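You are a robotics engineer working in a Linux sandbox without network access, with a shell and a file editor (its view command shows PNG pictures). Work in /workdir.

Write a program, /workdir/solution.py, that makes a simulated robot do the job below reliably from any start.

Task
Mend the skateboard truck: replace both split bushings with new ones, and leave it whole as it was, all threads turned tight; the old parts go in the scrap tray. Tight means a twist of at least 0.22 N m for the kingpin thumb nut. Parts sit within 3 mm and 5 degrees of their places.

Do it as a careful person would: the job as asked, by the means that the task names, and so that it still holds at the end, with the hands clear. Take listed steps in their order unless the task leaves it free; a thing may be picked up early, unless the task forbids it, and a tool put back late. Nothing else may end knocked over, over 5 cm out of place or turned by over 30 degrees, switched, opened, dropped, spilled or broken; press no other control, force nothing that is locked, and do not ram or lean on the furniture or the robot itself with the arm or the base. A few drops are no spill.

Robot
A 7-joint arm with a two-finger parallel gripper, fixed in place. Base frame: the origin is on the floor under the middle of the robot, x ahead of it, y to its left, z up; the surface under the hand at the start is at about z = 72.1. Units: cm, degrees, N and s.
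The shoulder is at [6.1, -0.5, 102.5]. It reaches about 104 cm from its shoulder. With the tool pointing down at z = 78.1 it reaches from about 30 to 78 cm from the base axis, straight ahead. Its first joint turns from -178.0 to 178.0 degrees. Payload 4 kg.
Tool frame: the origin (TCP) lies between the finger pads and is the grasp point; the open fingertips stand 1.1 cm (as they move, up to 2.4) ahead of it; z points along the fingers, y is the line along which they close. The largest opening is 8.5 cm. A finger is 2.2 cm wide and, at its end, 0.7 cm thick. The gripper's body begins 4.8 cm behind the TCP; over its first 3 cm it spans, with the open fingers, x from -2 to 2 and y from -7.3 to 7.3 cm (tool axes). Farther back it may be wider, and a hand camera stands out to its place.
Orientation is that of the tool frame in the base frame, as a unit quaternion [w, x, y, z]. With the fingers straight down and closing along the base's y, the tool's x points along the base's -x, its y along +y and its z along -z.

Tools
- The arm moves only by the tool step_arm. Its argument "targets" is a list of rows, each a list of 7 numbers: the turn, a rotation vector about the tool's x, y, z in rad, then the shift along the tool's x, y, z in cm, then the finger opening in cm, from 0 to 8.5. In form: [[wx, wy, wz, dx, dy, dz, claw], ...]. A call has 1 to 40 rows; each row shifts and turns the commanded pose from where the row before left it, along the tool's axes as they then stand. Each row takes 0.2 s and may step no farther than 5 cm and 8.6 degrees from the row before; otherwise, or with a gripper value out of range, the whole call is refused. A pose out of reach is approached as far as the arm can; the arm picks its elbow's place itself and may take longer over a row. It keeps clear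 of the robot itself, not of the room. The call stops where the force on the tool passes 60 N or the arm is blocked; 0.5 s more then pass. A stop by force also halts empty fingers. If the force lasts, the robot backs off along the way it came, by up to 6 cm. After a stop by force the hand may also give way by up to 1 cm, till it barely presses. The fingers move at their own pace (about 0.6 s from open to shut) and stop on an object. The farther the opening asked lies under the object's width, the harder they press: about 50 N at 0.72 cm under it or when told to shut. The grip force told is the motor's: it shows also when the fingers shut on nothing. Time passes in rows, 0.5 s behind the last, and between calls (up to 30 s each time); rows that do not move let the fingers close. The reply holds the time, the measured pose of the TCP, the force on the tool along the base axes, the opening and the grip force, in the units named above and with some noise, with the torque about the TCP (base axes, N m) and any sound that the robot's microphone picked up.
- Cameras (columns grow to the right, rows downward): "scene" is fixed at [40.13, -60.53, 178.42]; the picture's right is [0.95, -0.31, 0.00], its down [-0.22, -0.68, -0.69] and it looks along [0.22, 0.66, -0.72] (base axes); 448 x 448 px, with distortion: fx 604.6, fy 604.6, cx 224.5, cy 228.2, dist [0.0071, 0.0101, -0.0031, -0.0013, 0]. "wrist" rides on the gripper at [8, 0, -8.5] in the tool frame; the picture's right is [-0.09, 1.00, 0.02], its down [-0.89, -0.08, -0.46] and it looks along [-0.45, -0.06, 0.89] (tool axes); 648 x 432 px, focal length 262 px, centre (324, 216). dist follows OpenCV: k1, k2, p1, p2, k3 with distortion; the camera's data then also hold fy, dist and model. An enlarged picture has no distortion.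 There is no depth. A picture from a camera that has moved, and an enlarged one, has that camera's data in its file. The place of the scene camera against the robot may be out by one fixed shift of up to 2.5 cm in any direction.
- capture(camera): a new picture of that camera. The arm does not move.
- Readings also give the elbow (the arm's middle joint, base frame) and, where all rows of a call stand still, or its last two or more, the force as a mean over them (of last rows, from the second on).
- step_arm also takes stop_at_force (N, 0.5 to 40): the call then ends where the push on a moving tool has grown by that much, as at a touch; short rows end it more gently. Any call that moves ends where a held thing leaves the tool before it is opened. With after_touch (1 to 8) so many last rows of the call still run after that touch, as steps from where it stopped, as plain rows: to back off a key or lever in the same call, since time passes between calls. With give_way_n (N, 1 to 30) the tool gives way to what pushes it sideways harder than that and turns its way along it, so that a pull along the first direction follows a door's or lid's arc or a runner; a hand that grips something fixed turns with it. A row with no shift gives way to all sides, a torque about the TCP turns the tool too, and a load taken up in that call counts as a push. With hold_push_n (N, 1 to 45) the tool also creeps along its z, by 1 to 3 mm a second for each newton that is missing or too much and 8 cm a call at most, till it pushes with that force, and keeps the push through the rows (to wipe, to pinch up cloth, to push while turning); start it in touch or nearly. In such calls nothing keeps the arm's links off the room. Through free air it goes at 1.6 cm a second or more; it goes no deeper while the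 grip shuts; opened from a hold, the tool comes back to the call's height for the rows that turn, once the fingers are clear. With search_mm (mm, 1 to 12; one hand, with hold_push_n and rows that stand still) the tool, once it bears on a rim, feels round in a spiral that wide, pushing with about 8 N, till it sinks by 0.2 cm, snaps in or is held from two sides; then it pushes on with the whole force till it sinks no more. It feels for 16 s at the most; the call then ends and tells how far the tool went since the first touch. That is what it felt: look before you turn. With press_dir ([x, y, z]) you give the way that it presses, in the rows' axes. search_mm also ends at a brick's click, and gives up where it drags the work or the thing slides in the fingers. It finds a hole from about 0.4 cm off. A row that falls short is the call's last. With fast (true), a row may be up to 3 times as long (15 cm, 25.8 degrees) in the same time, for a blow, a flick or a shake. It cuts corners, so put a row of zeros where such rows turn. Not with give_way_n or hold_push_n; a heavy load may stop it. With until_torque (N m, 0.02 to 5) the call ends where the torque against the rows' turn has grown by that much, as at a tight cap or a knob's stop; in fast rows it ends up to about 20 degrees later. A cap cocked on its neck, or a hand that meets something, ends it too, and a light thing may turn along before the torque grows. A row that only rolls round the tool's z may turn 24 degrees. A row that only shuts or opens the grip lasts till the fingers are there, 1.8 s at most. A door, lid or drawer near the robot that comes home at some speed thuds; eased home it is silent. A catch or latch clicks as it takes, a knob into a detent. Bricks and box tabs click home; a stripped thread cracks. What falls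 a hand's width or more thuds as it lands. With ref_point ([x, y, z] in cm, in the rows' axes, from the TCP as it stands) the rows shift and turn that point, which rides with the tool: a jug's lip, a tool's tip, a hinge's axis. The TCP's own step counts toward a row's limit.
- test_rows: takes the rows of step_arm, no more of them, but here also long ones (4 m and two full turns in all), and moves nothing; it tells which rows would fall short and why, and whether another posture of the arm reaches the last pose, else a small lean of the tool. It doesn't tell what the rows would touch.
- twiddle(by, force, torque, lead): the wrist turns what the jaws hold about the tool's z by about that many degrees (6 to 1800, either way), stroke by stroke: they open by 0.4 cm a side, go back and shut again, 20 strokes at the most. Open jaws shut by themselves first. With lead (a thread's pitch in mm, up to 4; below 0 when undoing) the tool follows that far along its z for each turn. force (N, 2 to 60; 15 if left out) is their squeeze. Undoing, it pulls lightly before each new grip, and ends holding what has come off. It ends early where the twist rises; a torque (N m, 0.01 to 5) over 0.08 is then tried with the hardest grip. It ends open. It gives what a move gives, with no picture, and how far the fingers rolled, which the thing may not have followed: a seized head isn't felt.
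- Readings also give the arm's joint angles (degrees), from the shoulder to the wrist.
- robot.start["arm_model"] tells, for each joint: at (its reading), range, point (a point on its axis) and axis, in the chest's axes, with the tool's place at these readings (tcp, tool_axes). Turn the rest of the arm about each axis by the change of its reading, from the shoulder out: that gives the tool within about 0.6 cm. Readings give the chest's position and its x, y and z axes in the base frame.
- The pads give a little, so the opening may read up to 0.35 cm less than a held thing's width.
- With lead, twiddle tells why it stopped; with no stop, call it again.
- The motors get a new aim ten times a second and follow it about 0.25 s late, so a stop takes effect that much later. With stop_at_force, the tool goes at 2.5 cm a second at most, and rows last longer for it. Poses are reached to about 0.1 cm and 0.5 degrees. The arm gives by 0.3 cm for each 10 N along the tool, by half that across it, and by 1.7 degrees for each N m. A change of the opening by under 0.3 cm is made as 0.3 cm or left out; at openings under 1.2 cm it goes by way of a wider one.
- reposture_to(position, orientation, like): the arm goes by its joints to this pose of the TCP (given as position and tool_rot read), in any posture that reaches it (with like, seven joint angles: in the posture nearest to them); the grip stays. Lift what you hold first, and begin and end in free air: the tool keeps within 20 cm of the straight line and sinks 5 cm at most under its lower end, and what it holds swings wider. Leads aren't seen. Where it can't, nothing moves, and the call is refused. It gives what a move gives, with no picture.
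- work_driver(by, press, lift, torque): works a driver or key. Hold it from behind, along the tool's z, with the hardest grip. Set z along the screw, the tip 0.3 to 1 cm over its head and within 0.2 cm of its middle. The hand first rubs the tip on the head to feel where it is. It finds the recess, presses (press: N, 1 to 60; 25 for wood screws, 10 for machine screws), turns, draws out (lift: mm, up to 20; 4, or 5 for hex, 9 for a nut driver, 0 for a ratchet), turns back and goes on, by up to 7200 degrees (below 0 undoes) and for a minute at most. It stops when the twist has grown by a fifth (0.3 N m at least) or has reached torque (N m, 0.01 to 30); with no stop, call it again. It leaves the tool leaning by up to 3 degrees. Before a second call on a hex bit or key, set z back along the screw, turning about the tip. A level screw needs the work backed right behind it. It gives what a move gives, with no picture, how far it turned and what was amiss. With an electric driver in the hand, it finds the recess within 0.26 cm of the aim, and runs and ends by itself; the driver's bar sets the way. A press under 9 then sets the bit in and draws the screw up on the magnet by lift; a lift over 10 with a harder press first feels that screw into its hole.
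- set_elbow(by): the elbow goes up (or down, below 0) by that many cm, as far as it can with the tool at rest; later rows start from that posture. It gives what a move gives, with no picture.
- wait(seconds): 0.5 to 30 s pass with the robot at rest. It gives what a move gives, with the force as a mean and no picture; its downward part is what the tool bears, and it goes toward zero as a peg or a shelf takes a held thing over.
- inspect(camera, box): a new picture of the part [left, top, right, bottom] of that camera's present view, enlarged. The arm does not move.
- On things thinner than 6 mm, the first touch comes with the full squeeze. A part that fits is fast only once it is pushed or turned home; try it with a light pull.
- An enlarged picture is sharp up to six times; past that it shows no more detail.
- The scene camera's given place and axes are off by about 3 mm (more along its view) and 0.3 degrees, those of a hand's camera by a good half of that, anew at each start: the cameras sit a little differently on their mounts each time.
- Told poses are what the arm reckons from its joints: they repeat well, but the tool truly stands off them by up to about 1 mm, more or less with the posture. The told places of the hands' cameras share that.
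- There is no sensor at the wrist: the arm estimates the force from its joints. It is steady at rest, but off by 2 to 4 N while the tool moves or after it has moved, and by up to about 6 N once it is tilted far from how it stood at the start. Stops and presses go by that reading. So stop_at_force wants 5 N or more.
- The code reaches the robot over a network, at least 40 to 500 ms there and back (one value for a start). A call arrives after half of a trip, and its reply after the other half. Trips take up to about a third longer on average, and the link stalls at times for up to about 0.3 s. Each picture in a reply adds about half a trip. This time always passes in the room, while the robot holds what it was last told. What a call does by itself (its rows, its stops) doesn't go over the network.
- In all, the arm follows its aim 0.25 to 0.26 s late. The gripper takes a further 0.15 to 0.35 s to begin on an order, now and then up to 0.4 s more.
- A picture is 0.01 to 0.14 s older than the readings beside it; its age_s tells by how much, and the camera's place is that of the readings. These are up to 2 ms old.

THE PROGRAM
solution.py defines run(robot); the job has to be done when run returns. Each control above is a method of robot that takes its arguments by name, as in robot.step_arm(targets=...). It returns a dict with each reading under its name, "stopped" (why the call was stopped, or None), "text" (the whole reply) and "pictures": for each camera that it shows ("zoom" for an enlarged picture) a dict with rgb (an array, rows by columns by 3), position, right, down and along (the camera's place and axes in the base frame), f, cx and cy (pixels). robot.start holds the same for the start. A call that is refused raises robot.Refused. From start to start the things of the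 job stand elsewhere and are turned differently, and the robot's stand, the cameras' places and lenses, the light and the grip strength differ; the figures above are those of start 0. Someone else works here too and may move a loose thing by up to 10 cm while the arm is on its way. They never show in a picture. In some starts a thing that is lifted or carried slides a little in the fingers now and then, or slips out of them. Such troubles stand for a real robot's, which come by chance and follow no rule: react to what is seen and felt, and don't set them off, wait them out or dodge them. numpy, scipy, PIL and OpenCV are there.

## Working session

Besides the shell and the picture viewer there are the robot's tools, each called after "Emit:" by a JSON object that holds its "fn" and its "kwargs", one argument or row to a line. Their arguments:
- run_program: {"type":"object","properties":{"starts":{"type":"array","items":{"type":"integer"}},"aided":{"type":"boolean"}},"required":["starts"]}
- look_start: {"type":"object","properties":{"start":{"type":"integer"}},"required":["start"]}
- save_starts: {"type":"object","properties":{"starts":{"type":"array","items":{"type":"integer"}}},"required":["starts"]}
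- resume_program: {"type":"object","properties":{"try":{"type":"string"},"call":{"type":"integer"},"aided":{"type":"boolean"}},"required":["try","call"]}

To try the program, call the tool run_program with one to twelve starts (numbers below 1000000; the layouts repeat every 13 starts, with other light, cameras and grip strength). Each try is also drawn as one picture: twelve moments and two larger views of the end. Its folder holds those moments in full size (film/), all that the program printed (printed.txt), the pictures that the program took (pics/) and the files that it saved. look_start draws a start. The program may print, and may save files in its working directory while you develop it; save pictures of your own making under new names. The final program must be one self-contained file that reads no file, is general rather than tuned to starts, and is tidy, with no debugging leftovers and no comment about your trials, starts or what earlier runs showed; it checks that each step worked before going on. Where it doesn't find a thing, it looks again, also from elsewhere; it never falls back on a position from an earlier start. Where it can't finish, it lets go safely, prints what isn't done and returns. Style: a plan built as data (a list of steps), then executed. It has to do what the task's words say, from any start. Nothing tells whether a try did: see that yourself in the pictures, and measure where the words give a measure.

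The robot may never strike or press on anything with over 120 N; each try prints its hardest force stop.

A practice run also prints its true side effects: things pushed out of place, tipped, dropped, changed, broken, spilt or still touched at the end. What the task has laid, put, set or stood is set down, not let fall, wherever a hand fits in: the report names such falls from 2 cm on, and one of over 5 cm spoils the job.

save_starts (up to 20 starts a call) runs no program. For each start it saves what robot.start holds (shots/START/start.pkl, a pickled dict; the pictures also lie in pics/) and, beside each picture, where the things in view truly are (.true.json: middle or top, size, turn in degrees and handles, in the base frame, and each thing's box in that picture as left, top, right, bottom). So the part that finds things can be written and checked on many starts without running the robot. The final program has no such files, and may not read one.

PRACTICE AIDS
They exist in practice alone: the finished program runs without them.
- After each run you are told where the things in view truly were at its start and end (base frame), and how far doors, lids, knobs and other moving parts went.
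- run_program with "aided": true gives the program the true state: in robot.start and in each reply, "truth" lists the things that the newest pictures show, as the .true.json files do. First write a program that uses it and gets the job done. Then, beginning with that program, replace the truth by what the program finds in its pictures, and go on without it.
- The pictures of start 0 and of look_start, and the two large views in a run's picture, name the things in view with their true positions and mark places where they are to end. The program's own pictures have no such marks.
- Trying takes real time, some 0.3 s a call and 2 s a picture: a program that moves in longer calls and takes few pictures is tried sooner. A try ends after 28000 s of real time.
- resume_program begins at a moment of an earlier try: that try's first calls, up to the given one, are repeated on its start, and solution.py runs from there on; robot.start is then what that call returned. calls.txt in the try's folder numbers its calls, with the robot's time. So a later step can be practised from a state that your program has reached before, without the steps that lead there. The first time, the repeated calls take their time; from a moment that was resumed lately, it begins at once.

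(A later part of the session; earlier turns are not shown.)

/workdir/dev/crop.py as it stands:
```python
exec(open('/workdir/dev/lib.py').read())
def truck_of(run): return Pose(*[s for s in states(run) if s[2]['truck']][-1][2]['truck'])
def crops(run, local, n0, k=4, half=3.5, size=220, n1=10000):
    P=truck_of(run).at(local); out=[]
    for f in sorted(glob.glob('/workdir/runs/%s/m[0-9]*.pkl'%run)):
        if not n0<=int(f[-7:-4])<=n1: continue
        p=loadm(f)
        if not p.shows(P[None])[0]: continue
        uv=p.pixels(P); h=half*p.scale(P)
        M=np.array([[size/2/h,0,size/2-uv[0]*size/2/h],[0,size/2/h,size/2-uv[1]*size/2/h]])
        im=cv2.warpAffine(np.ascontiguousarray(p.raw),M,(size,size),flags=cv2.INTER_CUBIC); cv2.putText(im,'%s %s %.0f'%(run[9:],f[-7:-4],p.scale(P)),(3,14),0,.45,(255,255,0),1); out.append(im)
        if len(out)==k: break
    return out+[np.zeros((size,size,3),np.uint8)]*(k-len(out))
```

```bash
cd /workdir && sed -n 980,1420p solution.py
```

```text
PITCH_MM, TIGHT_NM = 1.5, 0.45


def cheapest_first(options):
    return [option[1:] for option in sorted(options, key=lambda option: option[0]) if option[0] < np.inf]


class Job(Bench):
    """The actions that the plan is made of, and their goals."""

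    def grasp_cost(self, kind, grip, grasp, planned):
        """How poor a grasp is: awkward, leaning, unlike the one for fitting, or far from one already planned."""
        cost = self.arm.strain(grasp) + angle_between(grasp.z, -UP) / 30 + 2 * kind.by_faces(grip)
        if kind is not OLD_BUSHING:
            like = kind.regarded(grip)
            cost += angle_between(like.z, kind.grip.z) / 10 + turn_between(like, kind.grip) / 90
            cost += 4 * (not kind.suits_fitting(grip))
        if planned:
            cost += min(turn_between(grasp, planned) / 20 + np.linalg.norm(grasp.p - planned.p), 6)
        return cost

    def best_grasp(self, thing, planned=None):
        """The tool's pose for taking a part: as it is fitted, else so that it can be set upright, else None."""
        kind = thing.kind
        if kind is not HANGER and self.on_pin(thing):
            rise = max(self.rise(thing), 0.65 if kind is NUT else 0)
            return self.truck @ thing.seat @ kind.grip + rise * UP
        options, margins = [], (0.2, 0.6, 1.2)
        for grip in kind.grips:
            grasp = thing.pose @ grip
            if angle_between(grasp.z, -UP) < 65:
                cost = self.grasp_cost(kind, grip, grasp, planned)
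                backs = (0.2, 0.5, 0.8, 1.1) if kind.by_faces(grip) else (0, 0.1, 0.2, 0.35, 0.5, 0.75)
                for back, aside, margin in itertools.product(backs, (0, -0.6, 0.6), margins):
                    options.append((cost + 4 * back + 5 * abs(aside) + 0.6 / margin,
                                    grasp @ Pose((aside, 0, -back)), kind.width(grip), margin))
        over = {margin: self.relief(margin, without=thing) for margin in margins}
        under = {margin: self.relief(margin, without=thing, fixtures=[]) for margin in margins}
        hands = {width: hand_points(width, width + PLAY) for width in kind.widths}
        for grasp, width, margin in cheapest_first(options):
            hand = grasp.at(hands[width])
            high = hand[hand[:, 2] > self.table + ROOM_UNDER_BOARD]
            if over[margin].clearance(high) > 0.1 and under[margin].clearance(hand) > 0.1:
                if self.arm.strain(self.hover(thing, grasp)) < np.inf:
                    return grasp
        return None

    def make_room(self, thing):
        """Slide a tray aside, so that the hand can get at a part in or beside it. Gives the grasp."""
        tray = min(self.trays, key=lambda tray: np.linalg.norm(tray.pose.p - thing.pose.p))
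        start = tray.pose
        around = np.vstack([other.pose.at(other.kind.points) for other in self.others(tray) if not tray.holds(other)])
        for heading in (100, 140, 180):
            shift = self.truck.R @ (5 * way(heading))
            if not tray.covers(around - shift).any():
                self.note_slide(tray, start + shift)
                grasp = self.best_grasp(thing)
                self.note_slide(tray, start)
                if grasp:
                    tray.home = tray.home or start
                    self.slide_tray(tray, start + shift)
                    return grasp
        raise Setback("the hand cannot get at it")

    def straddle(self, thing):
        """Bring the open fingers round a part, after a last look at it, from elsewhere if it is hidden from there."""
        arm, grasp, confirmed = self.arm, None, False
        for _ in range(5):
            grasp, place = self.best_grasp(thing, grasp) or self.make_room(thing), thing.pose.p
            opening = thing.kind.opened(thing.pose.inverse() @ grasp)
            self.travel(self.hover(thing, grasp), opening)
            if not self.glimpse(thing) and not confirmed:
                self.take_stock(thing)
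                confirmed = np.linalg.norm(thing.pose.p - place) < 0.7
                continue
            grasp = self.best_grasp(thing, grasp) or self.make_room(thing)
            if np.linalg.norm(self.hover(thing, grasp).p - arm.tool.p) < 1 and turn_between(grasp, arm.tool) < 20:
                arm.move(self.hover(thing, grasp))
                if arm.feel(grasp, 10):
                    ensure(np.linalg.norm(arm.tool.p - grasp.p) < 0.3, "the fingers met something")
                    arm.move(arm.tool + 0.3 * UP)
                return
        raise Setback("it does not lie still")

    def twiddle(self, nut, by, **options):
        """Turn the nut between the fingers. Gives the reply; unless it came off, the hand is back in place."""
        reply = self.arm.call("twiddle", by=by, lead=float(np.sign(by)) * PITCH_MM, **options)
        if self.arm.squeeze < 5:
            self.arm.opening = NUT.opened()
            self.arm.move(self.best_grasp(nut))
            ensure(self.glimpse(nut), "the nut is no longer on the kingpin")
            self.arm.move(self.best_grasp(nut))
        return reply

    def unscrew(self, nut):
        for _ in range(6):
            nut_in_hand = self.arm.tool.inverse() @ nut.pose
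            self.twiddle(nut, -720, force=40)
            if self.arm.squeeze >= 5:
                nut.pose = self.arm.tool @ nut_in_hand
                return
        raise Setback("the nut does not come off")

    def take(self, thing):
        """Grip a part and lift it clear of the kingpin, or of what it lies on."""
        arm, kind = self.arm, thing.kind
        if self.held is thing:
            return
        self.straddle(thing)
        if kind is NUT and self.on_pin(thing):
            self.unscrew(thing)
        arm.set_opening(0)
        self.grip = kind.regarded(thing.pose.inverse() @ arm.tool)
        ensure(abs(arm.gap / kind.width(self.grip) - 1) < 0.25 and arm.squeeze > 5, "the fingers missed it")
        self.held = thing
        lift = -(1 + angle_between(arm.tool.z, -UP) / 15) * arm.tool.z
        if self.on_pin(thing):
            lift = (PIN_TOP + 0.6 - self.bore(thing)[2]) * UP
        ensure(not arm.feel(arm.tool + lift, 40, stride=0.3), "it is stuck")
        self.see_grip()

    def see_grip(self):
        """See how the part sits in the fingers now."""
        kind, pose, tool = self.held.kind, self.held_pose(), self.arm.tool
        ensure(self.is_holding(), "it slipped out of the fingers")
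        picture = self.look(self.held, pose.p, kind.radius + 1)
        spins = [pose @ Pose(R=turn(UP, yaw)) for yaw in (range(0, 72, 18) if kind is NUT else [0])]
        score, seen = match(kind, spins, [picture], 0.3, NEAR)
        if score < kind.sure + 0.15 or np.linalg.norm(seen.p - pose.p) > 0.15:
            slips = [tool @ Pose(depth * UP, turn(EY, angle)) @ tool.inverse() @ spin
                     for depth in (0, 0.4, 0.8, 1.2, 1.6) for angle in range(-42, 43, 7) for spin in spins]
            score, seen = best_first([(score, seen), match(kind, slips, [picture], 1.6, FREE)])[0]
        if score > kind.sure:
            self.grip = kind.regarded(seen.inverse() @ tool)
        self.sag = 0.0 if score > kind.sure else 2.0
        self.held.pose = self.held_pose()
        return score > kind.sure

    def is_holding(self):
        return bool(self.held) and self.arm.squeeze > 5 and self.arm.gap > 0.6

    def let_go(self):
        thing, arm = self.held, self.arm
        thing.pose, self.held = self.held_pose(), None
        arm.set_opening(thing.kind.opened(self.grip))
        arm.move(self.hover(thing, arm.tool), stride=0.8)

    def best_release(self, spots, headings, *margins):
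        """The tool's pose for setting the held part down on one of the spots, as near the first as can be."""
        kind, in_hand = self.held.kind, self.grip.inverse()
        hand = self.grip.at(hand_points(kind.width(self.grip), kind.opened(self.grip)))
        options = []
        for (choice, heading), lean in itertools.product(enumerate(headings), range(-60, 61, 3)):
            pose = Pose(R=pointing_down(heading, lean) @ in_hand.R)
            fall = max(kind.bottom(pose) - pose.at(hand)[:, 2].min(), 0)
            pose += (fall - kind.bottom(pose)) * UP
            cost = choice / 2 + abs(lean) / 20 + 4 * fall
            if kind is not OLD_BUSHING:
                rank, tilt = kind.nearest_rest(pose)
                cost += 10 * rank + tilt / 8 + (tilt / 15) ** 2
            options += [(cost + np.linalg.norm(spot - spots[0]) / 5, pose + spot) for spot in spots]
        options, narrow = cheapest_first(options), self.relief(0.6)
        for margin in margins:
            wide = self.relief(margin, fixtures=[*FIXTURES.values(), OFF_THE_TABLE])
            for pose, in options:
                if wide.clearance(pose.at(kind.points)) > -0.2 and self.arm.strain(pose @ self.grip) < np.inf:
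                    if narrow.clearance(pose.at(hand)) > -0.2:
                        return pose @ self.grip
        raise Setback("there is no free place for it in reach")

    def set_down(self, release, floor):
        """Lower the held part till it stands, let go and see where it lies."""
        thing = self.held
        touched = self.arm.feel(release + -1.6 * UP, 7)
        early = self.arm.tool.p[2] - release.p[2]
        ensure(touched and early < 0.9 + self.sag, "it did not come to stand where it should")
        self.let_go()
        if not self.glimpse(thing, thing.kind.lying(level(thing.pose.p) + floor * UP)):
            self.find(thing)

    def put_down(self, thing):
        """Lower the held part onto whatever is under it and let go."""
        self.arm.feel(self.arm.tool + (self.table - 1 - thing.kind.bottom(self.held_pose())) * UP, 7)
        self.let_go()

    def lay_aside(self, thing):
        """Lay a part on the free table between the board and the robot; if ill held, turned anew each time."""
        self.take(thing)
        first = (-19, -3, TABLE) if thing.kind is HANGER else (-20, -23, TABLE)
        spots = self.truck.at([first, *corners(range(-25, -14, 2), range(-30, 14, 2), (TABLE,))])
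        headings = [180, 90, 270]
        if not thing.kind.suits_fitting(self.grip):
            headings = np.roll([90, 270, 120, 240, 180], -thing.regrips)
            thing.regrips += 1
        headings = np.add(headings, heading_of(self.truck.R[:, 0]))
        self.travel(self.best_release(spots, headings, 2.5) + (2 + self.sag) * UP)
        self.see_grip()
        release = self.best_release(spots, headings, 2.5)
        self.travel(release + (1.2 + self.sag) * UP)
        self.set_down(release, self.table)

    def scrap(self, thing):
        """Set a part down in the scrap tray, after a last look at the tray."""
        self.take(thing)
        tray = self.things["scrap tray"]
        for _ in range(3):
            planned, floor = tray.pose, self.table + TRAY_FLOOR
            inward = self.arm.inward(tray.pose.p)
            spots = [tray.pose.p - 2 * way(inward), *tray.pose.at(0.5 * corners(range(-8, 9), range(-5, 6), (0,)))]
            headings = inward + np.array([0, -30, 30, -60, 60, -90, 90])
            release = self.best_release(level(np.array(spots)) + floor * UP, headings, 0.8, 0.4)
            self.travel(release + 5 * UP)
            if not self.glimpse(tray):
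                self.find(tray)
            elif np.linalg.norm(tray.pose.p - planned.p) < 0.6:
                self.set_down(release, floor)
                return
            for other in self.others(thing):
                if other.kind is OLD_BUSHING and not self.on_pin(other):
                    self.find(other)
        raise Setback("the scrap tray does not lie still")

    def fit(self, thing):
        """Put a part over the kingpin. One that is held the wrong way is first laid down and taken anew."""
        arm, kind = self.arm, thing.kind
        self.take(thing)
        start = THREAD_START if kind is NUT else 0
        yaws = (0,) if kind is HANGER else (0, 180)
        seats = [self.truck @ thing.seat @ Pose(start * UP, turn(UP, yaw)) for yaw in yaws]
        lift = (PIN_TOP + 0.5 - start - thing.seat.at(kind.bore)[2]) * UP
        for _ in range(3):
            options = cheapest_first((arm.strain(seat @ self.grip + lift) + i, seat) for i, seat in enumerate(seats))
            if not options or not kind.suits_fitting(self.grip):
                break
            seat, = options[0]
            self.travel(seat @ self.grip + (lift + 1.2 * UP))
            if not self.see_grip():
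                break
            if angle_between(self.held_pose().z, UP) > 3:
                continue
            arm.move(seat @ self.grip + lift)
            if self.lower_onto(seat):
                self.let_go()
                ensure(self.glimpse(thing), "it is not to be seen on its seat")
                return
            arm.move(arm.tool + (seat.p + lift - self.held_pose().p)[2] * UP, stride=0.4)
        self.lay_aside(thing)

    def lower_onto(self, seat):
        """Lower the held part down the kingpin, feeling for the hole if need be. Tells whether it got to the seat."""
        arm = self.arm
        for push in (8, 20, 38):
            arm.feel(arm.tool + ((seat.p - self.held_pose().p)[2] - 0.04 * push - 0.2) * UP, push)
            if self.held_pose().p[2] < seat.p[2] + 0.2:
                return True
            if self.held_pose().at(self.held.kind.bore)[2] > self.truck.p[2] + PIN_TOP - 0.3:
                if push > 8:
                    break
                arm.step(np.zeros((10, 6)), hold_push_n=8, search_mm=3)
        return False

    def tighten(self, nut):
        """Screw the nut down till it takes the full twist twice running."""
        arm = self.arm
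        if not self.is_seated(nut):
            self.fit(nut)
            return
        self.straddle(nut)
        for _ in range(8):
            if self.rise(nut) > THREAD_START - 0.12:
                arm.set_opening(0)
                arm.step(np.zeros((8, 6)), hold_push_n=8)
            reply = self.twiddle(nut, 720, force=25, torque=TIGHT_NM)
            if "torque asked" in (reply["stopped"] or "") and abs(reply["fingers rolled"]) < 15:
                if self.rise(nut) < 0.3:
                    nut.tight = True
                    break
                self.fit(nut)
                raise Setback("the nut bound above its seat")
        arm.move(self.hover(nut, arm.tool))

    def note_slide(self, tray, pose):
        """Note that a tray has this pose now, and that what it holds has gone with it."""
        shift = pose @ tray.pose.inverse()
        for thing in [tray, *filter(tray.holds, self.others(tray))]:
            thing.pose = shift @ thing.pose

    def slide_tray(self, tray, target=None):
        """Take a tray by its wall and slide it to a target, or back to where it stood."""
        arm, target = self.arm, target or tray.home
        target = min(target, target.turned(turn(UP, 180)), key=lambda pose: turn_between(pose, tray.pose))
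        hand, relief = hand_points(0, 2.5), self.relief(0.6, without=tray)
        ends = (tray.pose + 3 * UP, tray.pose, target, target + 3 * UP)
        options = cheapest_first((max(arm.strain(end @ grip) for end in ends) + angle_between(grip.z, -UP) / 30, grip)
                                 for grip in tray.kind.grips
                                 if all(relief.clearance((end @ grip).at(hand)) > TRAY_FLOOR for end in ends))
        ensure(options, "the hand cannot get at the tray")
        grip, = options[0]
        self.travel(tray.pose @ grip + 3 * UP, 2.5)
        ensure(not arm.feel(tray.pose @ grip, 10), "the fingers met something")
        arm.set_opening(0)
        arm.feel(target @ grip, 15, stride=0.4)
        arm.set_opening(2.5)
        self.note_slide(tray, target)
        arm.move(arm.tool + 3 * UP, stride=0.8)
        self.check_on(tray)

    def take_stock(self, thing):
        """Find a thing again, unless it is in the hand, and see whether those round it have moved."""
        places = [thing.pose.p]
        if thing is not self.held:
            self.find(thing)
            places.append(thing.pose.p)
        for other in self.others(thing):
            gap = np.linalg.norm(level(other.pose.p - places), axis=1).min() - thing.kind.radius - other.kind.radius
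            if gap < (10 if self.held else 3) and not self.on_pin(other) and not self.still_there(other):
                self.search(other, views=2)

    def free_hand(self):
        """After a setback: keep a part that hangs free in the fingers; else open them and draw back."""
        arm = self.arm
        if self.held:
            self.held.pose = self.held_pose()
            if self.is_holding() and not self.on_pin(self.held):
                arm.feel(arm.tool + UP, 20)
                self.see_grip()
                return
            if self.held.kind is HANGER:
                for tray in self.trays:
                    tray.home = tray.home or tray.pose
            self.held = None
        if arm.squeeze > 5 and arm.gap > 0.5:
            arm.set_opening(min(arm.gap + PLAY, 8.5))
        if arm.tool.p[2] < self.table + 17:
            arm.feel(arm.tool + -3 * arm.tool.z, 20, stride=0.5)

    def withdraw(self, _):
        self.pass_over(self.arm.vantage(self.truck.at((-10, 0, 0)), 32) or self.arm.tool + 8 * UP)

    def is_aside(self, thing):
        points = thing.pose.at(thing.kind.points)
        return not self.held and self.relief(1.5, without=thing).height(points).max() < self.table + 0.1

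    def is_off(self, thing):
        return not self.held and self.truck.local(thing.pose.p)[2] < 1.5

    def is_scrapped(self, thing):
        return not self.held and self.things["scrap tray"].holds(thing)

    def is_home(self, tray):
        home = tray.home or tray.pose
        return np.linalg.norm(tray.pose.p - home.p) < 3.5 and not 20 < turn_between(tray.pose, home) < 160

    def is_seated(self, thing):
        if self.held or not self.on_pin(thing):
            return False
        amiss = self.truck.local(thing.pose.p) - thing.seat.p
        if thing.kind is NUT:
            return amiss[2] < THREAD_START + 0.25
        return np.linalg.norm(amiss) < 0.3 and (thing.kind is not HANGER or angle_between(thing.pose.z, UP) < 4)


# ---------------------------------------------------------------- the plan

ATTEMPTS, REPEATS = 12, 5  # how often a step is tried, and how often the same setback is put up with

# Each step: what it is, the thing, the action and its goal. A step without a goal raises a Setback if it fails.
PLAN = [
    ("find the truck with the split bushings", None, Job.find_truck, None),
    ("measure the truck", "nut", Job.measure_truck, None),
    ("find the scrap tray", "scrap tray", Job.find, None),
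    ("find the spares tray", "spares tray", Job.find, None),
    ("find a new bushing", "new lower", Job.find, None),
    ("find a second new bushing", "new upper", Job.find, None),
    ("undo the thumb nut and lay it aside", "nut", Job.lay_aside, Job.is_aside),
    ("take the upper split bushing off to the scrap tray", "old upper", Job.scrap, Job.is_off),
    ("lift off the hanger and lay it aside", "hanger", Job.lay_aside, Job.is_aside),
    ("scrap the upper split bushing if it fell short", "old upper", Job.scrap, Job.is_scrapped),
    ("scrap the lower split bushing", "old lower", Job.scrap, Job.is_scrapped),
    ("fit the new lower bushing", "new lower", Job.fit, Job.is_seated),
    ("fit the hanger", "hanger", Job.fit, Job.is_seated),
    ("fit the new upper bushing", "new upper", Job.fit, Job.is_seated),
    ("set the thumb nut on the thread", "nut", Job.fit, Job.is_seated),
    ("turn the thumb nut tight", "nut", Job.tighten, lambda job, nut: nut.tight),
    ("check on the scrap tray", "scrap tray", Job.check_on, None),
    ("check on the upper split bushing", "old upper", Job.check_on, None),
    ("check on the lower split bushing", "old lower", Job.check_on, None),
    ("see that the upper split bushing lies in the tray", "old upper", Job.scrap, Job.is_scrapped),
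    ("see that the lower split bushing lies in the tray", "old lower", Job.scrap, Job.is_scrapped),
    ("slide the scrap tray back if it was shifted", "scrap tray", Job.slide_tray, Job.is_home),
    ("check on the spares tray", "spares tray", Job.check_on, None),
    ("slide the spares tray back if it was shifted", "spares tray", Job.slide_tray, Job.is_home),
    ("take the hand away", None, Job.withdraw, None),
]


def carry_out(job, text, name, action, goal):
    """Repeat a step till its goal is met, taking stock after each setback. Tells whether it was met."""
    thing, upset, setbacks = job.things.get(name), False, []
    for _ in range(ATTEMPTS if goal else 2):
        try:
            if upset:
                job.free_hand()
                if goal:
                    job.take_stock(thing)
            if not (goal and goal(job, thing)):
                action(job, thing)
            if not goal or goal(job, thing):
                return True
            upset = False
        except job.arm.troubles as trouble:
            print(f"Setback ({text}): {trouble}")
            setbacks.append(str(trouble))
            if isinstance(trouble, Lost) or setbacks.count(str(trouble)) == REPEATS:
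                break
            upset = True
    return False


def give_up(job):
    """Set down what is held, aside or else right where the hand is, and get the hand clear."""
    with contextlib.suppress(*job.arm.troubles):
        job.free_hand()
    for action in (job.lay_aside, job.put_down):
        with contextlib.suppress(*job.arm.troubles):
            if job.held:
                action(job.held)
    with contextlib.suppress(*job.arm.troubles):
        if job.truck:
            job.withdraw(None)


def run(robot):
    job = Job(robot)
    for index, step in enumerate(PLAN):
        if not carry_out(job, *step):
            give_up(job)
            print("Not done: " + "; ".join(text for text, *_ in PLAN[index:]))
            return
    print("Done: both bushings are replaced, the nut is tight and the old ones lie in the scrap tray.")
```

```bash
cd /workdir && cat dev/where.py dev/t_log.py dev/t_job.py dev/t_drop.py /tmp/d2.py dev/t_room.py; sed -n 1,60p dev/scrap_sim.py; cat dev/ed.py; ls runs | tail -45
```

```text
exec(open('/workdir/dev/lib.py').read())
def where(run,name):
    T=[s for s in states(run) if s[2]['truck']][-1][2]['truck']; T=Pose(*T); known=[]; out=[]
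    for f in sorted(glob.glob('/workdir/runs/%s/m[0-9]*.pkl'%run)):
        for x in pickle.load(open(f,'rb'))['truth'] or []:
            if name in x['name'] and 'centre' in x and 'goal' not in x['name']:
                p=T.local(np.array(x['centre']))
                if all(np.linalg.norm(p-k)>.8 for k in known): known.append(p); out.append('%s %s t%s'%(f[-7:-4],p.round(1).tolist(),x['tilt']))
    print('; '.join(out[-4:]))
if __name__=='__main__':
    for a in sys.argv[1:]:
        r,n=a.split(':'); print(r,end=': '); where(r,n)


# ---- development only
import pickle
np.set_printoptions(precision=2, suppress=True, linewidth=200)
_look, _call = Arm.look, Arm.call
_n = [0]
TRUTH = [None]
class _Spy:
    def __init__(s, robot): s.r = robot; s.n = 0; s.start = robot.start; s.Refused = robot.Refused
    def __getattr__(s, name):
        def f(**kw):
            s.n += 1
            s.last = getattr(s.r, name)(**kw)
            if s.last.get('truth'): TRUTH[0] = s.last['truth']
            return s.last
        return f
def look(self, point=None, radius=None, tag=''):
    pic = _look(self, point, radius)
    r = self.robot.last; d = dict(r['pictures']['wrist' if point is None else 'zoom'])
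    png = cv2.imencode('.png', np.ascontiguousarray(d['rgb']))[1]; d['rgb'] = None
    x, y, z, w = Rotation.from_matrix(self.tool.R).as_quat()
    pic.n = self.robot.n
    pickle.dump(dict(pic=d, png=png, p=self.tool.p, q=[w, x, y, z], gap=self.gap, shift=self.camera_shift.copy(), truth=r.get('truth'), point=point, tag=tag), open('m%03d.pkl' % self.robot.n, 'wb'))
    return pic
def call(self, name, **kw):
    r = _call(self, name, **kw)
    skip = ('time','position','tool_rot','ft_force','wrist_torque','finger_gap','finger_force','joint angles','elbow','chest position','chest axes','truth','pictures','mean force','stopped')
    extra = [l[:150] for l in r['text'].split('\n') if l.split(':')[0] not in skip and not l.startswith(('joints allow','stopped'))]
    print('   .%d %s%s t%.0f' % (self.robot.n, name if name != 'step_arm' else 'r%d' % len(kw['targets']), {k: v for k, v in kw.items() if k != 'targets'} or '', r['time']), self.tool.p, 'J7 %.0f' % self.roll, np.degrees(self.tool.z[:2]).round(1), 'F', r['ft_force'], 'gap', self.gap, self.squeeze, (r['stopped'] or '')[:110], extra or '')
    return r
Arm.look, Arm.call = look, call
def truth(name): return [t for t in TRUTH[0] or [] if name in t['name']]
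def show(pose): return '%s yaw %.1f z %s' % (pose.p, heading_of(pose.R[:, 0]), np.degrees(pose.z).round(1))
import builtins, time, traceback
_log = open('log.txt', 'w')
_out = builtins.print
def print(*a):
    t = ' '.join(str(x) for x in a)
    _log.write(t + '\n'); _log.flush()
    if t.startswith(('Done', 'Not done', '! CRASH')): _out(t[:80].split(';')[0])
NAMES = {id(v): k for k, v in list(globals().items()) if isinstance(v, Kind)}
TNAME = dict(NUT='thumb', HANGER='hanger', OLD_BUSHING='split', NEW_BUSHING='barrel', SCRAP_TRAY='scrap tray', SPARES_TRAY='spares', TRUCK='thumb')
_match, _carry = match, carry_out
JOB = [None]
def match(kind, guesses, pictures, radius, slack, **kw):
    s, p = _match(kind, guesses, pictures, radius, slack, **kw)
    if kw: return s, p
    who = traceback.extract_stack()[-2].name
    T = [t for t in truth(TNAME[NAMES[id(kind)]]) if 'centre' in t]
    t = min(T, key=lambda t: np.linalg.norm(t['centre'] - p.p)) if T else None
    job = JOB[0]
    rel = ('hand ' + show(kind.regarded(p.inverse() @ job.arm.tool))) if who == 'see_grip' else ('truck ' + show(job.truck.inverse() @ p)) if job and job.truck else ''
    print('  M', who, NAMES[id(kind)], [q.n for q in pictures], '%.2f' % s, show(p), '|', rel, '| err %s y%s t%s' % (p.p - t['centre'], t['yaw'], t['tilt']) if t else '')
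    pickle.dump((who, NAMES[id(kind)], [q.n for q in pictures], s, p.p, p.R), open('fits.pkl', 'ab'))
    return s, p
def state(job):
    P = lambda p: p and (p.p, p.R)
    return dict(truck=P(job.truck), shift=job.arm.camera_shift, things={k: P(t.pose) for k, t in job.things.items()}, mount=P(job.arm.mount))
def restore(job, s):
    job.place_truck(Pose(*s['truck'])); job.arm.camera_shift = np.array(s['shift'])
    for k, p in s['things'].items(): job.things[k].pose = p and Pose(*p)
def carry_out(job, text, *a):
    JOB[0] = job
    print('STEP', text, 'call', job.arm.robot.n)
    pickle.dump((text, job.arm.robot.n, state(job)), open('states.pkl', 'ab'))
    ok = _carry(job, text, *a)
    if 'measure' in text: print('TRUCK', show(job.truck), job.arm.camera_shift)
    return ok
_run = run
def run(robot):
    try: _run(_Spy(robot))
    except Exception as e: print(traceback.format_exc()); print('! CRASH', repr(e))
_find = Bench.find
def find(self, thing):
    if self.arm.robot.n > 900: raise SystemExit('too many calls')
    return _find(self, thing)
Bench.find = find
_likely = Bench.likely_places
_refine = refine
def refine(kind, pose, pictures, slack):
    r = _refine(kind, pose, pictures, slack); _seen.append(round(float(r[0]), 2)); return r
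_seen = []
def likely_places(self, thing, picture, spots, radius):
    _seen.clear(); t = time.time()
    r = _likely(self, thing, picture, spots, radius)
    print('  L', NAMES[id(thing.kind)], picture.n, sorted(set(_seen))[::-1][:5], [self.truck.local(p.p).round(1) if self.truck else p.p for p in r], '%.1fs' % (time.time() - t))
    return r
Bench.likely_places = likely_places
_closer = Bench.look_closer
def look_closer(self, thing, guess, first):
    r = _closer(self, thing, guess, first); print('  C %.2f' % r[0], _seen[-3:]); return r
Bench.look_closer = look_closer
# ---- forced drops, development only
_pass = Bench.pass_over
_drops = {}
_step_now = [None]
_carry2 = carry_out
def carry_out(job, text, *a):
    if not _drops:
        rng = np.random.default_rng(int(abs(np.sum(job.arm.robot.start['pictures']['scene']['position'])) * 100) + SALT)
        for i in rng.choice(DROP_STEPS, N_DROPS, replace=False): _drops[PLAN[i][0]] = rng.uniform(0, 1) ** 1.3
        _drops[None] = 0
    _step_now[0] = text
    return _carry2(job, text, *a)
def pass_over(self, target, opening=8.5):
    if self.held and _step_now[0] in _drops:
        share = _drops.pop(_step_now[0]); arm = self.arm; real = arm.step
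        def step(rows, **o):
            arm.step = real
            k = min(max(int(share * len(rows)), 1), len(rows) - 3, 36)
            T = [[*map(float, r), float(arm.opening)] for r in rows[:k]] + [[*map(float, r), float(self.held.kind.opened() + 0.4)] for r in rows[k:k + 3]]
            arm.call('step_arm', targets=T)
            print('! DROP', _step_now[0], '%.2f' % share, self.truck.local(self.held_pose().p))
            arm.set_opening(arm.opening)
            raise Setback('forced')
        arm.step = step
    return _pass(self, target, opening)
Bench.pass_over = pass_over
SALT, N_DROPS, DROP_STEPS = 1, 4, [6, 7, 8, 10, 11, 12, 13, 14]
SALT, N_DROPS, DROP_STEPS = 2, 2, [6, 7, 8, 8, 8, 10, 11, 12, 12, 13, 14]
# ---- make_room test, development only
def _stage(job, thing):
    tray = job.things['scrap tray']; start = tray.pose
    spot = job.truck.at((8.82, 22.1, TABLE) if job.truck.local(start.p)[1] > 29 else (8.5, 16.9, TABLE))
    job.slide_tray(tray, start + 6 * job.truck.R @ way(100))
    job.take(thing)
    release = job.best_release([spot], job.arm.inward(spot) + np.array([0, -30, 30]), 0.4)
    job.travel(release + 2 * UP); job.set_down(release, job.table)
    job.slide_tray(tray, start)
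    print('STAGED', show(job.truck.inverse() @ thing.pose), job.best_grasp(thing))
PLAN = PLAN[:6] + [('stage', 'new lower', _stage, None), ('scrap it', 'new lower', Job.scrap, Job.is_scrapped)] + PLAN[-4:]
exec(open('/workdir/dev/crop.py').read())
class Fake:
    Refused=KeyError
    start=pickle.load(open('/workdir/shots/0/start.pkl','rb'))
def job_of(run, step):
    job=Job(Fake)
    s=[s for s in states(run) if step in s[0]][-1][2]
    job.place_truck(Pose(*s['truck']))
    for k,p in s['things'].items(): job.things[k].pose=p and Pose(*p)
    return job
class Stop(Exception): pass
def release_of(job, thing):
    job.held=thing; job.grip=thing.kind.grip
    def travel(t,*a): raise Stop(t+-5*UP)
    job.travel=travel
    try: job.scrap(thing)
    except Stop as s: r=s.args[0]
    except Setback: r=None
    job.held=None
    return r
if __name__=='__main__':
    rng=np.random.default_rng(0)
    for run in sys.argv[1:]:
        out=[]
        for i in range(4):
            job=job_of(run,'undo the thumb'); tray=job.things['scrap tray']
            if i: tray.pose=(tray.pose+level(rng.normal(0,.15*i,3))).turned(turn(UP,rng.normal(0,i)))
            job.things['nut'].pose=None; txt=[]
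            for n in ('old upper','old lower'):
                th=job.things[n]; t=time.time(); r=release_of(job,th)
                if not r: txt.append('NONE'); break
                p=r@th.kind.grip.inverse(); th.pose=Pose((*p.p[:2],job.table+1.1)); job.things['hanger'].pose=None
                txt.append('%s l%.0f %.0fs'%(tray.pose.local(p.p)[:2].round(1).tolist(),angle_between(r.z,-UP),time.time()-t))
            out.append(' '.join(txt))
        print(run[4:],'r%.0f'%np.hypot(*tray.pose.p[:2]),' | '.join(out))
import glob
def sub(a, b, n=1):
    fs=[f for f in sorted(glob.glob('/workdir/src/*.py')) if a in open(f).read()]
    assert fs, a
    if n: assert sum(open(f).read().count(a) for f in fs)==n, (a, fs)
    for f in fs:
        s=open(f).read(); open(f,'w').write(s.replace(a,b))
def swap(start, end, new):
    """replace from start up to (not including) end"""
    fs=[f for f in sorted(glob.glob('/workdir/src/*.py')) if start in open(f).read()]; assert len(fs)==1,(start,fs)
    s=open(fs[0]).read(); i=s.index(start); j=s.index(end,i+1) if end else len(s)
    open(fs[0],'w').write(s[:i]+new+s[j:])
030_start302
030_start304
031_start0
031_start1
032_start0
032_start1
033_start0
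033_start1
033_start10
033_start12
033_start16
033_start2
033_start21
033_start4
033_start5
033_start6
033_start7
033_start9
034_start10
034_start12
034_start13
034_start15
034_start17
034_start18
034_start19
034_start20
034_start21
034_start22
034_start7
034_start9
035_start21
035_start9
036_start400
036_start401
036_start402
036_start403
036_start404
036_start405
036_start406
036_start407
036_start408
036_start409
036_start410
036_start411
037_start0
```

```bash
cd /workdir && for d in runs/033_* runs/034_*; do if grep -q "^Not done" $d/log.txt; then echo "== $d"; grep -E "^(! DROP|Setback|Not done)" $d/log.txt | cut -c1-130 | uniq -c | tail -8; fi; done; cat dev/lib.py dev/crop.py | head -70
```

```text
== runs/033_start10
      1 ! DROP undo the thumb nut and lay it aside 0.84 [-19.57 -20.63  -3.49]
      1 Setback (undo the thumb nut and lay it aside): forced
      1 ! DROP fit the hanger 0.53 [-5.58  2.87  8.7 ]
      1 Setback (fit the hanger): forced
      1 Setback (fit the hanger): it is nowhere to be seen
      1 Not done: fit the hanger; fit the new upper bushing; set the thumb nut on the thread; turn the thumb nut tight; check on the scrap
== runs/033_start12
      1 ! DROP lift off the hanger and lay it aside 0.57 [-11.71   1.14   3.73]
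      1 Setback (lift off the hanger and lay it aside): forced
      1 ! DROP fit the hanger 0.66 [-23.79  -6.64   0.45]
      1 Setback (fit the hanger): forced
      5 Setback (fit the hanger): there is no free place for it in reach
      1 Not done: fit the hanger; fit the new upper bushing; set the thumb nut on the thread; turn the thumb nut tight; check on the scrap
== runs/033_start21
      1 ! DROP scrap the lower split bushing 0.45 [ 4.39 14.24  0.09]
      1 Setback (scrap the lower split bushing): forced
      5 Setback (scrap the lower split bushing): the hand cannot get at it
      1 Not done: scrap the lower split bushing; fit the new lower bushing; fit the hanger; fit the new upper bushing; set the thumb nut o
== runs/033_start7
      1 ! DROP lift off the hanger and lay it aside 0.65 [-14.43  -0.09   2.48]
      1 Setback (lift off the hanger and lay it aside): forced
      5 Setback (scrap the lower split bushing): there is no free place for it in reach
      1 Not done: scrap the lower split bushing; fit the new lower bushing; fit the hanger; fit the new upper bushing; set the thumb nut o
== runs/033_start9
      1 ! DROP lift off the hanger and lay it aside 0.31 [-6.15  2.94  8.67]
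      1 Setback (lift off the hanger and lay it aside): forced
      1 ! DROP scrap the lower split bushing 0.66 [ 5.27 22.98 -2.66]
      1 Setback (scrap the lower split bushing): forced
      5 Setback (scrap the lower split bushing): the hand cannot get at it
      1 Not done: scrap the lower split bushing; fit the new lower bushing; fit the hanger; fit the new upper bushing; set the thumb nut o
== runs/034_start13
      1 ! DROP fit the hanger 0.87 [0.04 3.17 8.52]
      1 Setback (fit the hanger): forced
      1 Setback (fit the hanger): the hand cannot get at it
      1 Setback (fit the hanger): it is nowhere to be seen
      1 Not done: fit the hanger; fit the new upper bushing; set the thumb nut on the thread; turn the thumb nut tight; check on the scrap
== runs/034_start19
      1 ! DROP undo the thumb nut and lay it aside 0.49 [-10.72 -12.47   0.12]
      1 Setback (undo the thumb nut and lay it aside): forced
      1 Setback (undo the thumb nut and lay it aside): it is nowhere to be seen
      1 Not done: undo the thumb nut and lay it aside; take the upper split bushing off to the scrap tray; lift off the hanger and lay it 
== runs/034_start20
      1 ! DROP take the upper split bushing off to the scrap tray 0.54 [ 4.81 16.1  -0.69]
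      1 Setback (take the upper split bushing off to the scrap tray): forced
      1 Setback (take the upper split bushing off to the scrap tray): it is nowhere to be seen
      1 Not done: take the upper split bushing off to the scrap tray; lift off the hanger and lay it aside; scrap the upper split bushing 
== runs/034_start21
      1 ! DROP scrap the lower split bushing 0.45 [ 4.31 14.2   0.05]
      1 Setback (scrap the lower split bushing): forced
      1 Setback (scrap the lower split bushing): it is nowhere to be seen
      1 Not done: scrap the lower split bushing; fit the new lower bushing; fit the hanger; fit the new upper bushing; set the thumb nut o
import glob, pickle, json, time, sys
for _f in sorted(glob.glob('/workdir/src/*.py')): exec(compile(open(_f).read(), _f, 'exec'))
np.set_printoptions(precision=3, suppress=True, linewidth=200)
def load(f, shift=(0,0,0)):
    d=pickle.load(open(f,'rb')); q=d['q']
    p=Picture(d['pic'], Pose(d['p'], Rotation.from_quat([q[1],q[2],q[3],q[0]]).as_matrix()), d['gap'], np.array(d.get('shift',shift))); p.truth=d.get('truth'); p.raw=d['pic']['rgb']; p.meta=d; return p
def draw(pic, items, cover=(), sc=1):
    im=cv2.resize(np.ascontiguousarray(getattr(pic,'raw',pic.rgb)).astype(np.uint8),None,fx=sc,fy=sc,interpolation=cv2.INTER_CUBIC)
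    for shape,pose in items:
        P,T,_=pic.edges(shape,pose) or (np.zeros((0,3)),)*3
        for u,v in (pic.pixels(P)+.5)*sc-.5: cv2.circle(im,(int(round(u)),int(round(v))),1,(255,0,255),-1)
    return im
def save(tiles,cols,f='/tmp/a.png',sc=1):
    tiles=[cv2.resize(t,None,fx=sc,fy=sc,interpolation=cv2.INTER_AREA) for t in tiles]
    h=max(t.shape[0] for t in tiles); w=max(t.shape[1] for t in tiles)
    tiles=[np.pad(t,((0,h-t.shape[0]),(0,w-t.shape[1]),(0,0))) for t in tiles]
    tiles=tiles+[tiles[0]*0]*(-len(tiles)%cols)
    cv2.imwrite(f,np.vstack([np.hstack(tiles[k:k+cols]) for k in range(0,len(tiles),cols)])[...,::-1])
def show(pose): return '%s yaw %.1f tilt %s'%(pose.p, heading_of(pose.R[:,0]), np.degrees(pose.z[:2]).round(1))
def fit_dims(make, dims, obs, free, widths=(.1,.08,.06,.05,.04,.03,.03,.02,.02), cover=()):
    """obs: list of [pose, pictures, slack]; Gauss-Newton on the dims and the poses together"""
    for w in widths:
        S=make(**dims); Ss=[make(**dict(dims,**{k:dims[k]+.01})) for k in free]
        n=len(free)+6*len(obs); A=np.eye(n)*1.0; b=np.zeros(n)
        for oi,(pose,pics,slack) in enumerate(obs):
            k0=len(free)+6*oi; A[k0:k0+6,k0:k0+6]+=np.diag(1/np.r_[slack[:3],np.radians(slack[3:])]**2)
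            for pic in pics:
                P,T,_=pic.edges(S,pose)
                if len(P)<20: continue
                ac,off,wt=pic.nearest_edges(P,T,w); q=pic.camera.local(P)
                sl=(np.c_[ac,-np.sum(ac*q[:,:2],1)/q[:,2]]*(pic.f/q[:,2:]))@pic.camera.R.T
                J=np.zeros((len(P),n)); J[:,k0:k0+6]=np.c_[sl,np.cross(P-pose.p,sl)]
                from scipy.spatial import cKDTree
                for k,S2 in enumerate(Ss):
                    P2=pose.at(np.vstack([s.edges(pose.local(pic.eye))[0] for s in S2.solids])); d,i=cKDTree(P2).query(P)
                    J[:,k]=np.where(d<.03,np.sum((P2[i]-P)*sl,1)/.01,0)
                W=wt/(1+2*w*pic.scale(pose.p))**2; A+=J.T@(W[:,None]*J); b+=J.T@(W*off)
        x=np.linalg.solve(A,b)
        for k,name in enumerate(free): dims[name]=round(float(dims[name]+x[k]),3)
        for oi,o in enumerate(obs):
            s=x[len(free)+6*oi:][:6]; o[0]=Pose(o[0].p+s[:3],Rotation.from_rotvec(s[3:]).as_matrix()@o[0].R)
    return dims
import os
def loadm(f, shift=None):
    """a picture of a run, by its m###.pkl"""
    d=pickle.load(open(f,'rb')); q=d['q']; n=int(os.path.basename(f)[1:-4])+d.get('offset',0)
    ms=sorted(glob.glob(os.path.dirname(f)+'/m[0-9]*.pkl')); g=sorted(glob.glob(os.path.dirname(f)+'/pics/*.png'))[ms.index(f)-len(ms):]
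    if d['pic'].get('rgb') is None: d['pic']['rgb']=cv2.imdecode(d['png'],1) if 'png' in d else cv2.imread(g[0])[...,::-1].copy()
    p=Picture(d['pic'], Pose(d['p'], Rotation.from_quat([q[1],q[2],q[3],q[0]]).as_matrix()), d['gap'], np.array(d['shift'] if shift is None else shift)); p.truth=d.get('truth'); p.raw=d['pic']['rgb']; p.meta=d; return p
def tagged(run, tag, shift=None):
    return [loadm(f,shift) for f in sorted(glob.glob(run+'/m*.pkl')) if pickle.load(open(f,'rb')).get('tag')==tag]
SETS=sorted(glob.glob('/workdir/runs/015_*')+['/workdir/runs/014_start1'],key=lambda s:int(s.split('start')[1]))
def true_truck(run):
    T=pickle.load(open(run+'/truth.pkl','rb')); nut=[t for t in T if 'thumb' in t['name']][0]['centre']; h=[t for t in T if 'hanger' in t['name']][0]
    return Pose([nut[0],nut[1],h['foot_top_z'][0]+.8],turn(UP,h['yaw']+90)),T
def fits(run):
    out=[]; f=open('/workdir/runs/%s/fits.pkl'%run,'rb')
    try:
        while True:
            w,k,ns,s,p,R=pickle.load(f); out.append((w,k,ns,s,Pose(p,R)))
    except EOFError: return out
def states(run):
    out=[]; f=open('/workdir/runs/%s/states.pkl'%run,'rb')
    try:
        while True: out.append(pickle.load(f))
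    except EOFError: return out
def pic(run,n): return loadm('/workdir/runs/%s/m%03d.pkl'%(run,n))
def drawW(p,kind,pose,sc=1):
    im=cv2.resize(np.ascontiguousarray(p.raw),None,fx=sc,fy=sc,interpolation=cv2.INTER_CUBIC)
    P,T,_=p.edges(kind,pose) or (np.zeros((0,3)),)*3
```

```bash
cd /workdir && python3 dev/where.py 034_start19:thumb 034_start20:split 034_start21:split 033_start21:split 033_start9:split 034_start13:hanger 033_start10:hanger; ls runs/034_start20 | grep -v "^m[0-9]"; for r in 034_start19 034_start20 034_start21; do echo == $r; ls runs/$r/*.txt runs/$r/*.json 2>/dev/null; done; tail -30 dev/crop.py
```

```text
034_start19: 004 [-0.0, 0.0, 4.5] t0; 061 [0.0, -0.1, 6.4] t0; 066 [-10.6, -13.1, -6.6] t90
034_start20: 004 [0.0, 0.0, 2.8] t0; 010 [0.0, 0.0, 0.8] t0; 078 [0.0, 0.1, 6.1] t0; 083 [7.6, -23.0, -7.0] t90
034_start21: 078 [-0.1, 0.0, 6.1] t0; 080 [4.6, 26.5, -2.0] t3; 084 [4.7, 26.5, -7.1] t0; 114 [2.2, 6.0, -7.5] t180
033_start21: 078 [0.0, -0.1, 6.0] t0; 080 [4.5, 26.5, -2.2] t3; 084 [4.7, 26.5, -7.1] t0; 114 [10.5, 16.8, -7.1] t90
033_start9: 004 [0.0, 0.1, 2.8] t0; 078 [0.0, 0.0, 6.1] t0; 080 [9.0, 32.7, -1.6] t30; 084 [9.7, 32.6, -7.1] t0
034_start13: 092 [-0.0, 2.2, 5.5] t1; 095 [-18.0, -4.0, -3.7] t18; 101 [-18.0, -4.1, -5.8] t17; 143 [-23.9, 37.7, -4.1] t124
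033_start10: 092 [-0.0, 2.2, 6.2] t0; 095 [-18.1, -3.1, -3.7] t15; 101 [-18.1, -3.0, -5.8] t17; 143 [-9.1, -1.3, -0.1] t41
calls.txt
film
film.png
fits.pkl
log.txt
pics
printed.txt
solution.py
states.pkl
== 034_start19
runs/034_start19/calls.txt
runs/034_start19/log.txt
runs/034_start19/printed.txt
== 034_start20
runs/034_start20/calls.txt
runs/034_start20/log.txt
runs/034_start20/printed.txt
== 034_start21
runs/034_start21/calls.txt
runs/034_start21/log.txt
runs/034_start21/printed.txt
exec(open('/workdir/dev/lib.py').read())
def truck_of(run): return Pose(*[s for s in states(run) if s[2]['truck']][-1][2]['truck'])
def crops(run, local, n0, k=4, half=3.5, size=220, n1=10000):
    P=truck_of(run).at(local); out=[]
    for f in sorted(glob.glob('/workdir/runs/%s/m[0-9]*.pkl'%run)):
        if not n0<=int(f[-7:-4])<=n1: continue
        p=loadm(f)
        if not p.shows(P[None])[0]: continue
        uv=p.pixels(P); h=half*p.scale(P)
        M=np.array([[size/2/h,0,size/2-uv[0]*size/2/h],[0,size/2/h,size/2-uv[1]*size/2/h]])
        im=cv2.warpAffine(np.ascontiguousarray(p.raw),M,(size,size),flags=cv2.INTER_CUBIC); cv2.putText(im,'%s %s %.0f'%(run[9:],f[-7:-4],p.scale(P)),(3,14),0,.45,(255,255,0),1); out.append(im)
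        if len(out)==k: break
    return out+[np.zeros((size,size,3),np.uint8)]*(k-len(out))
```

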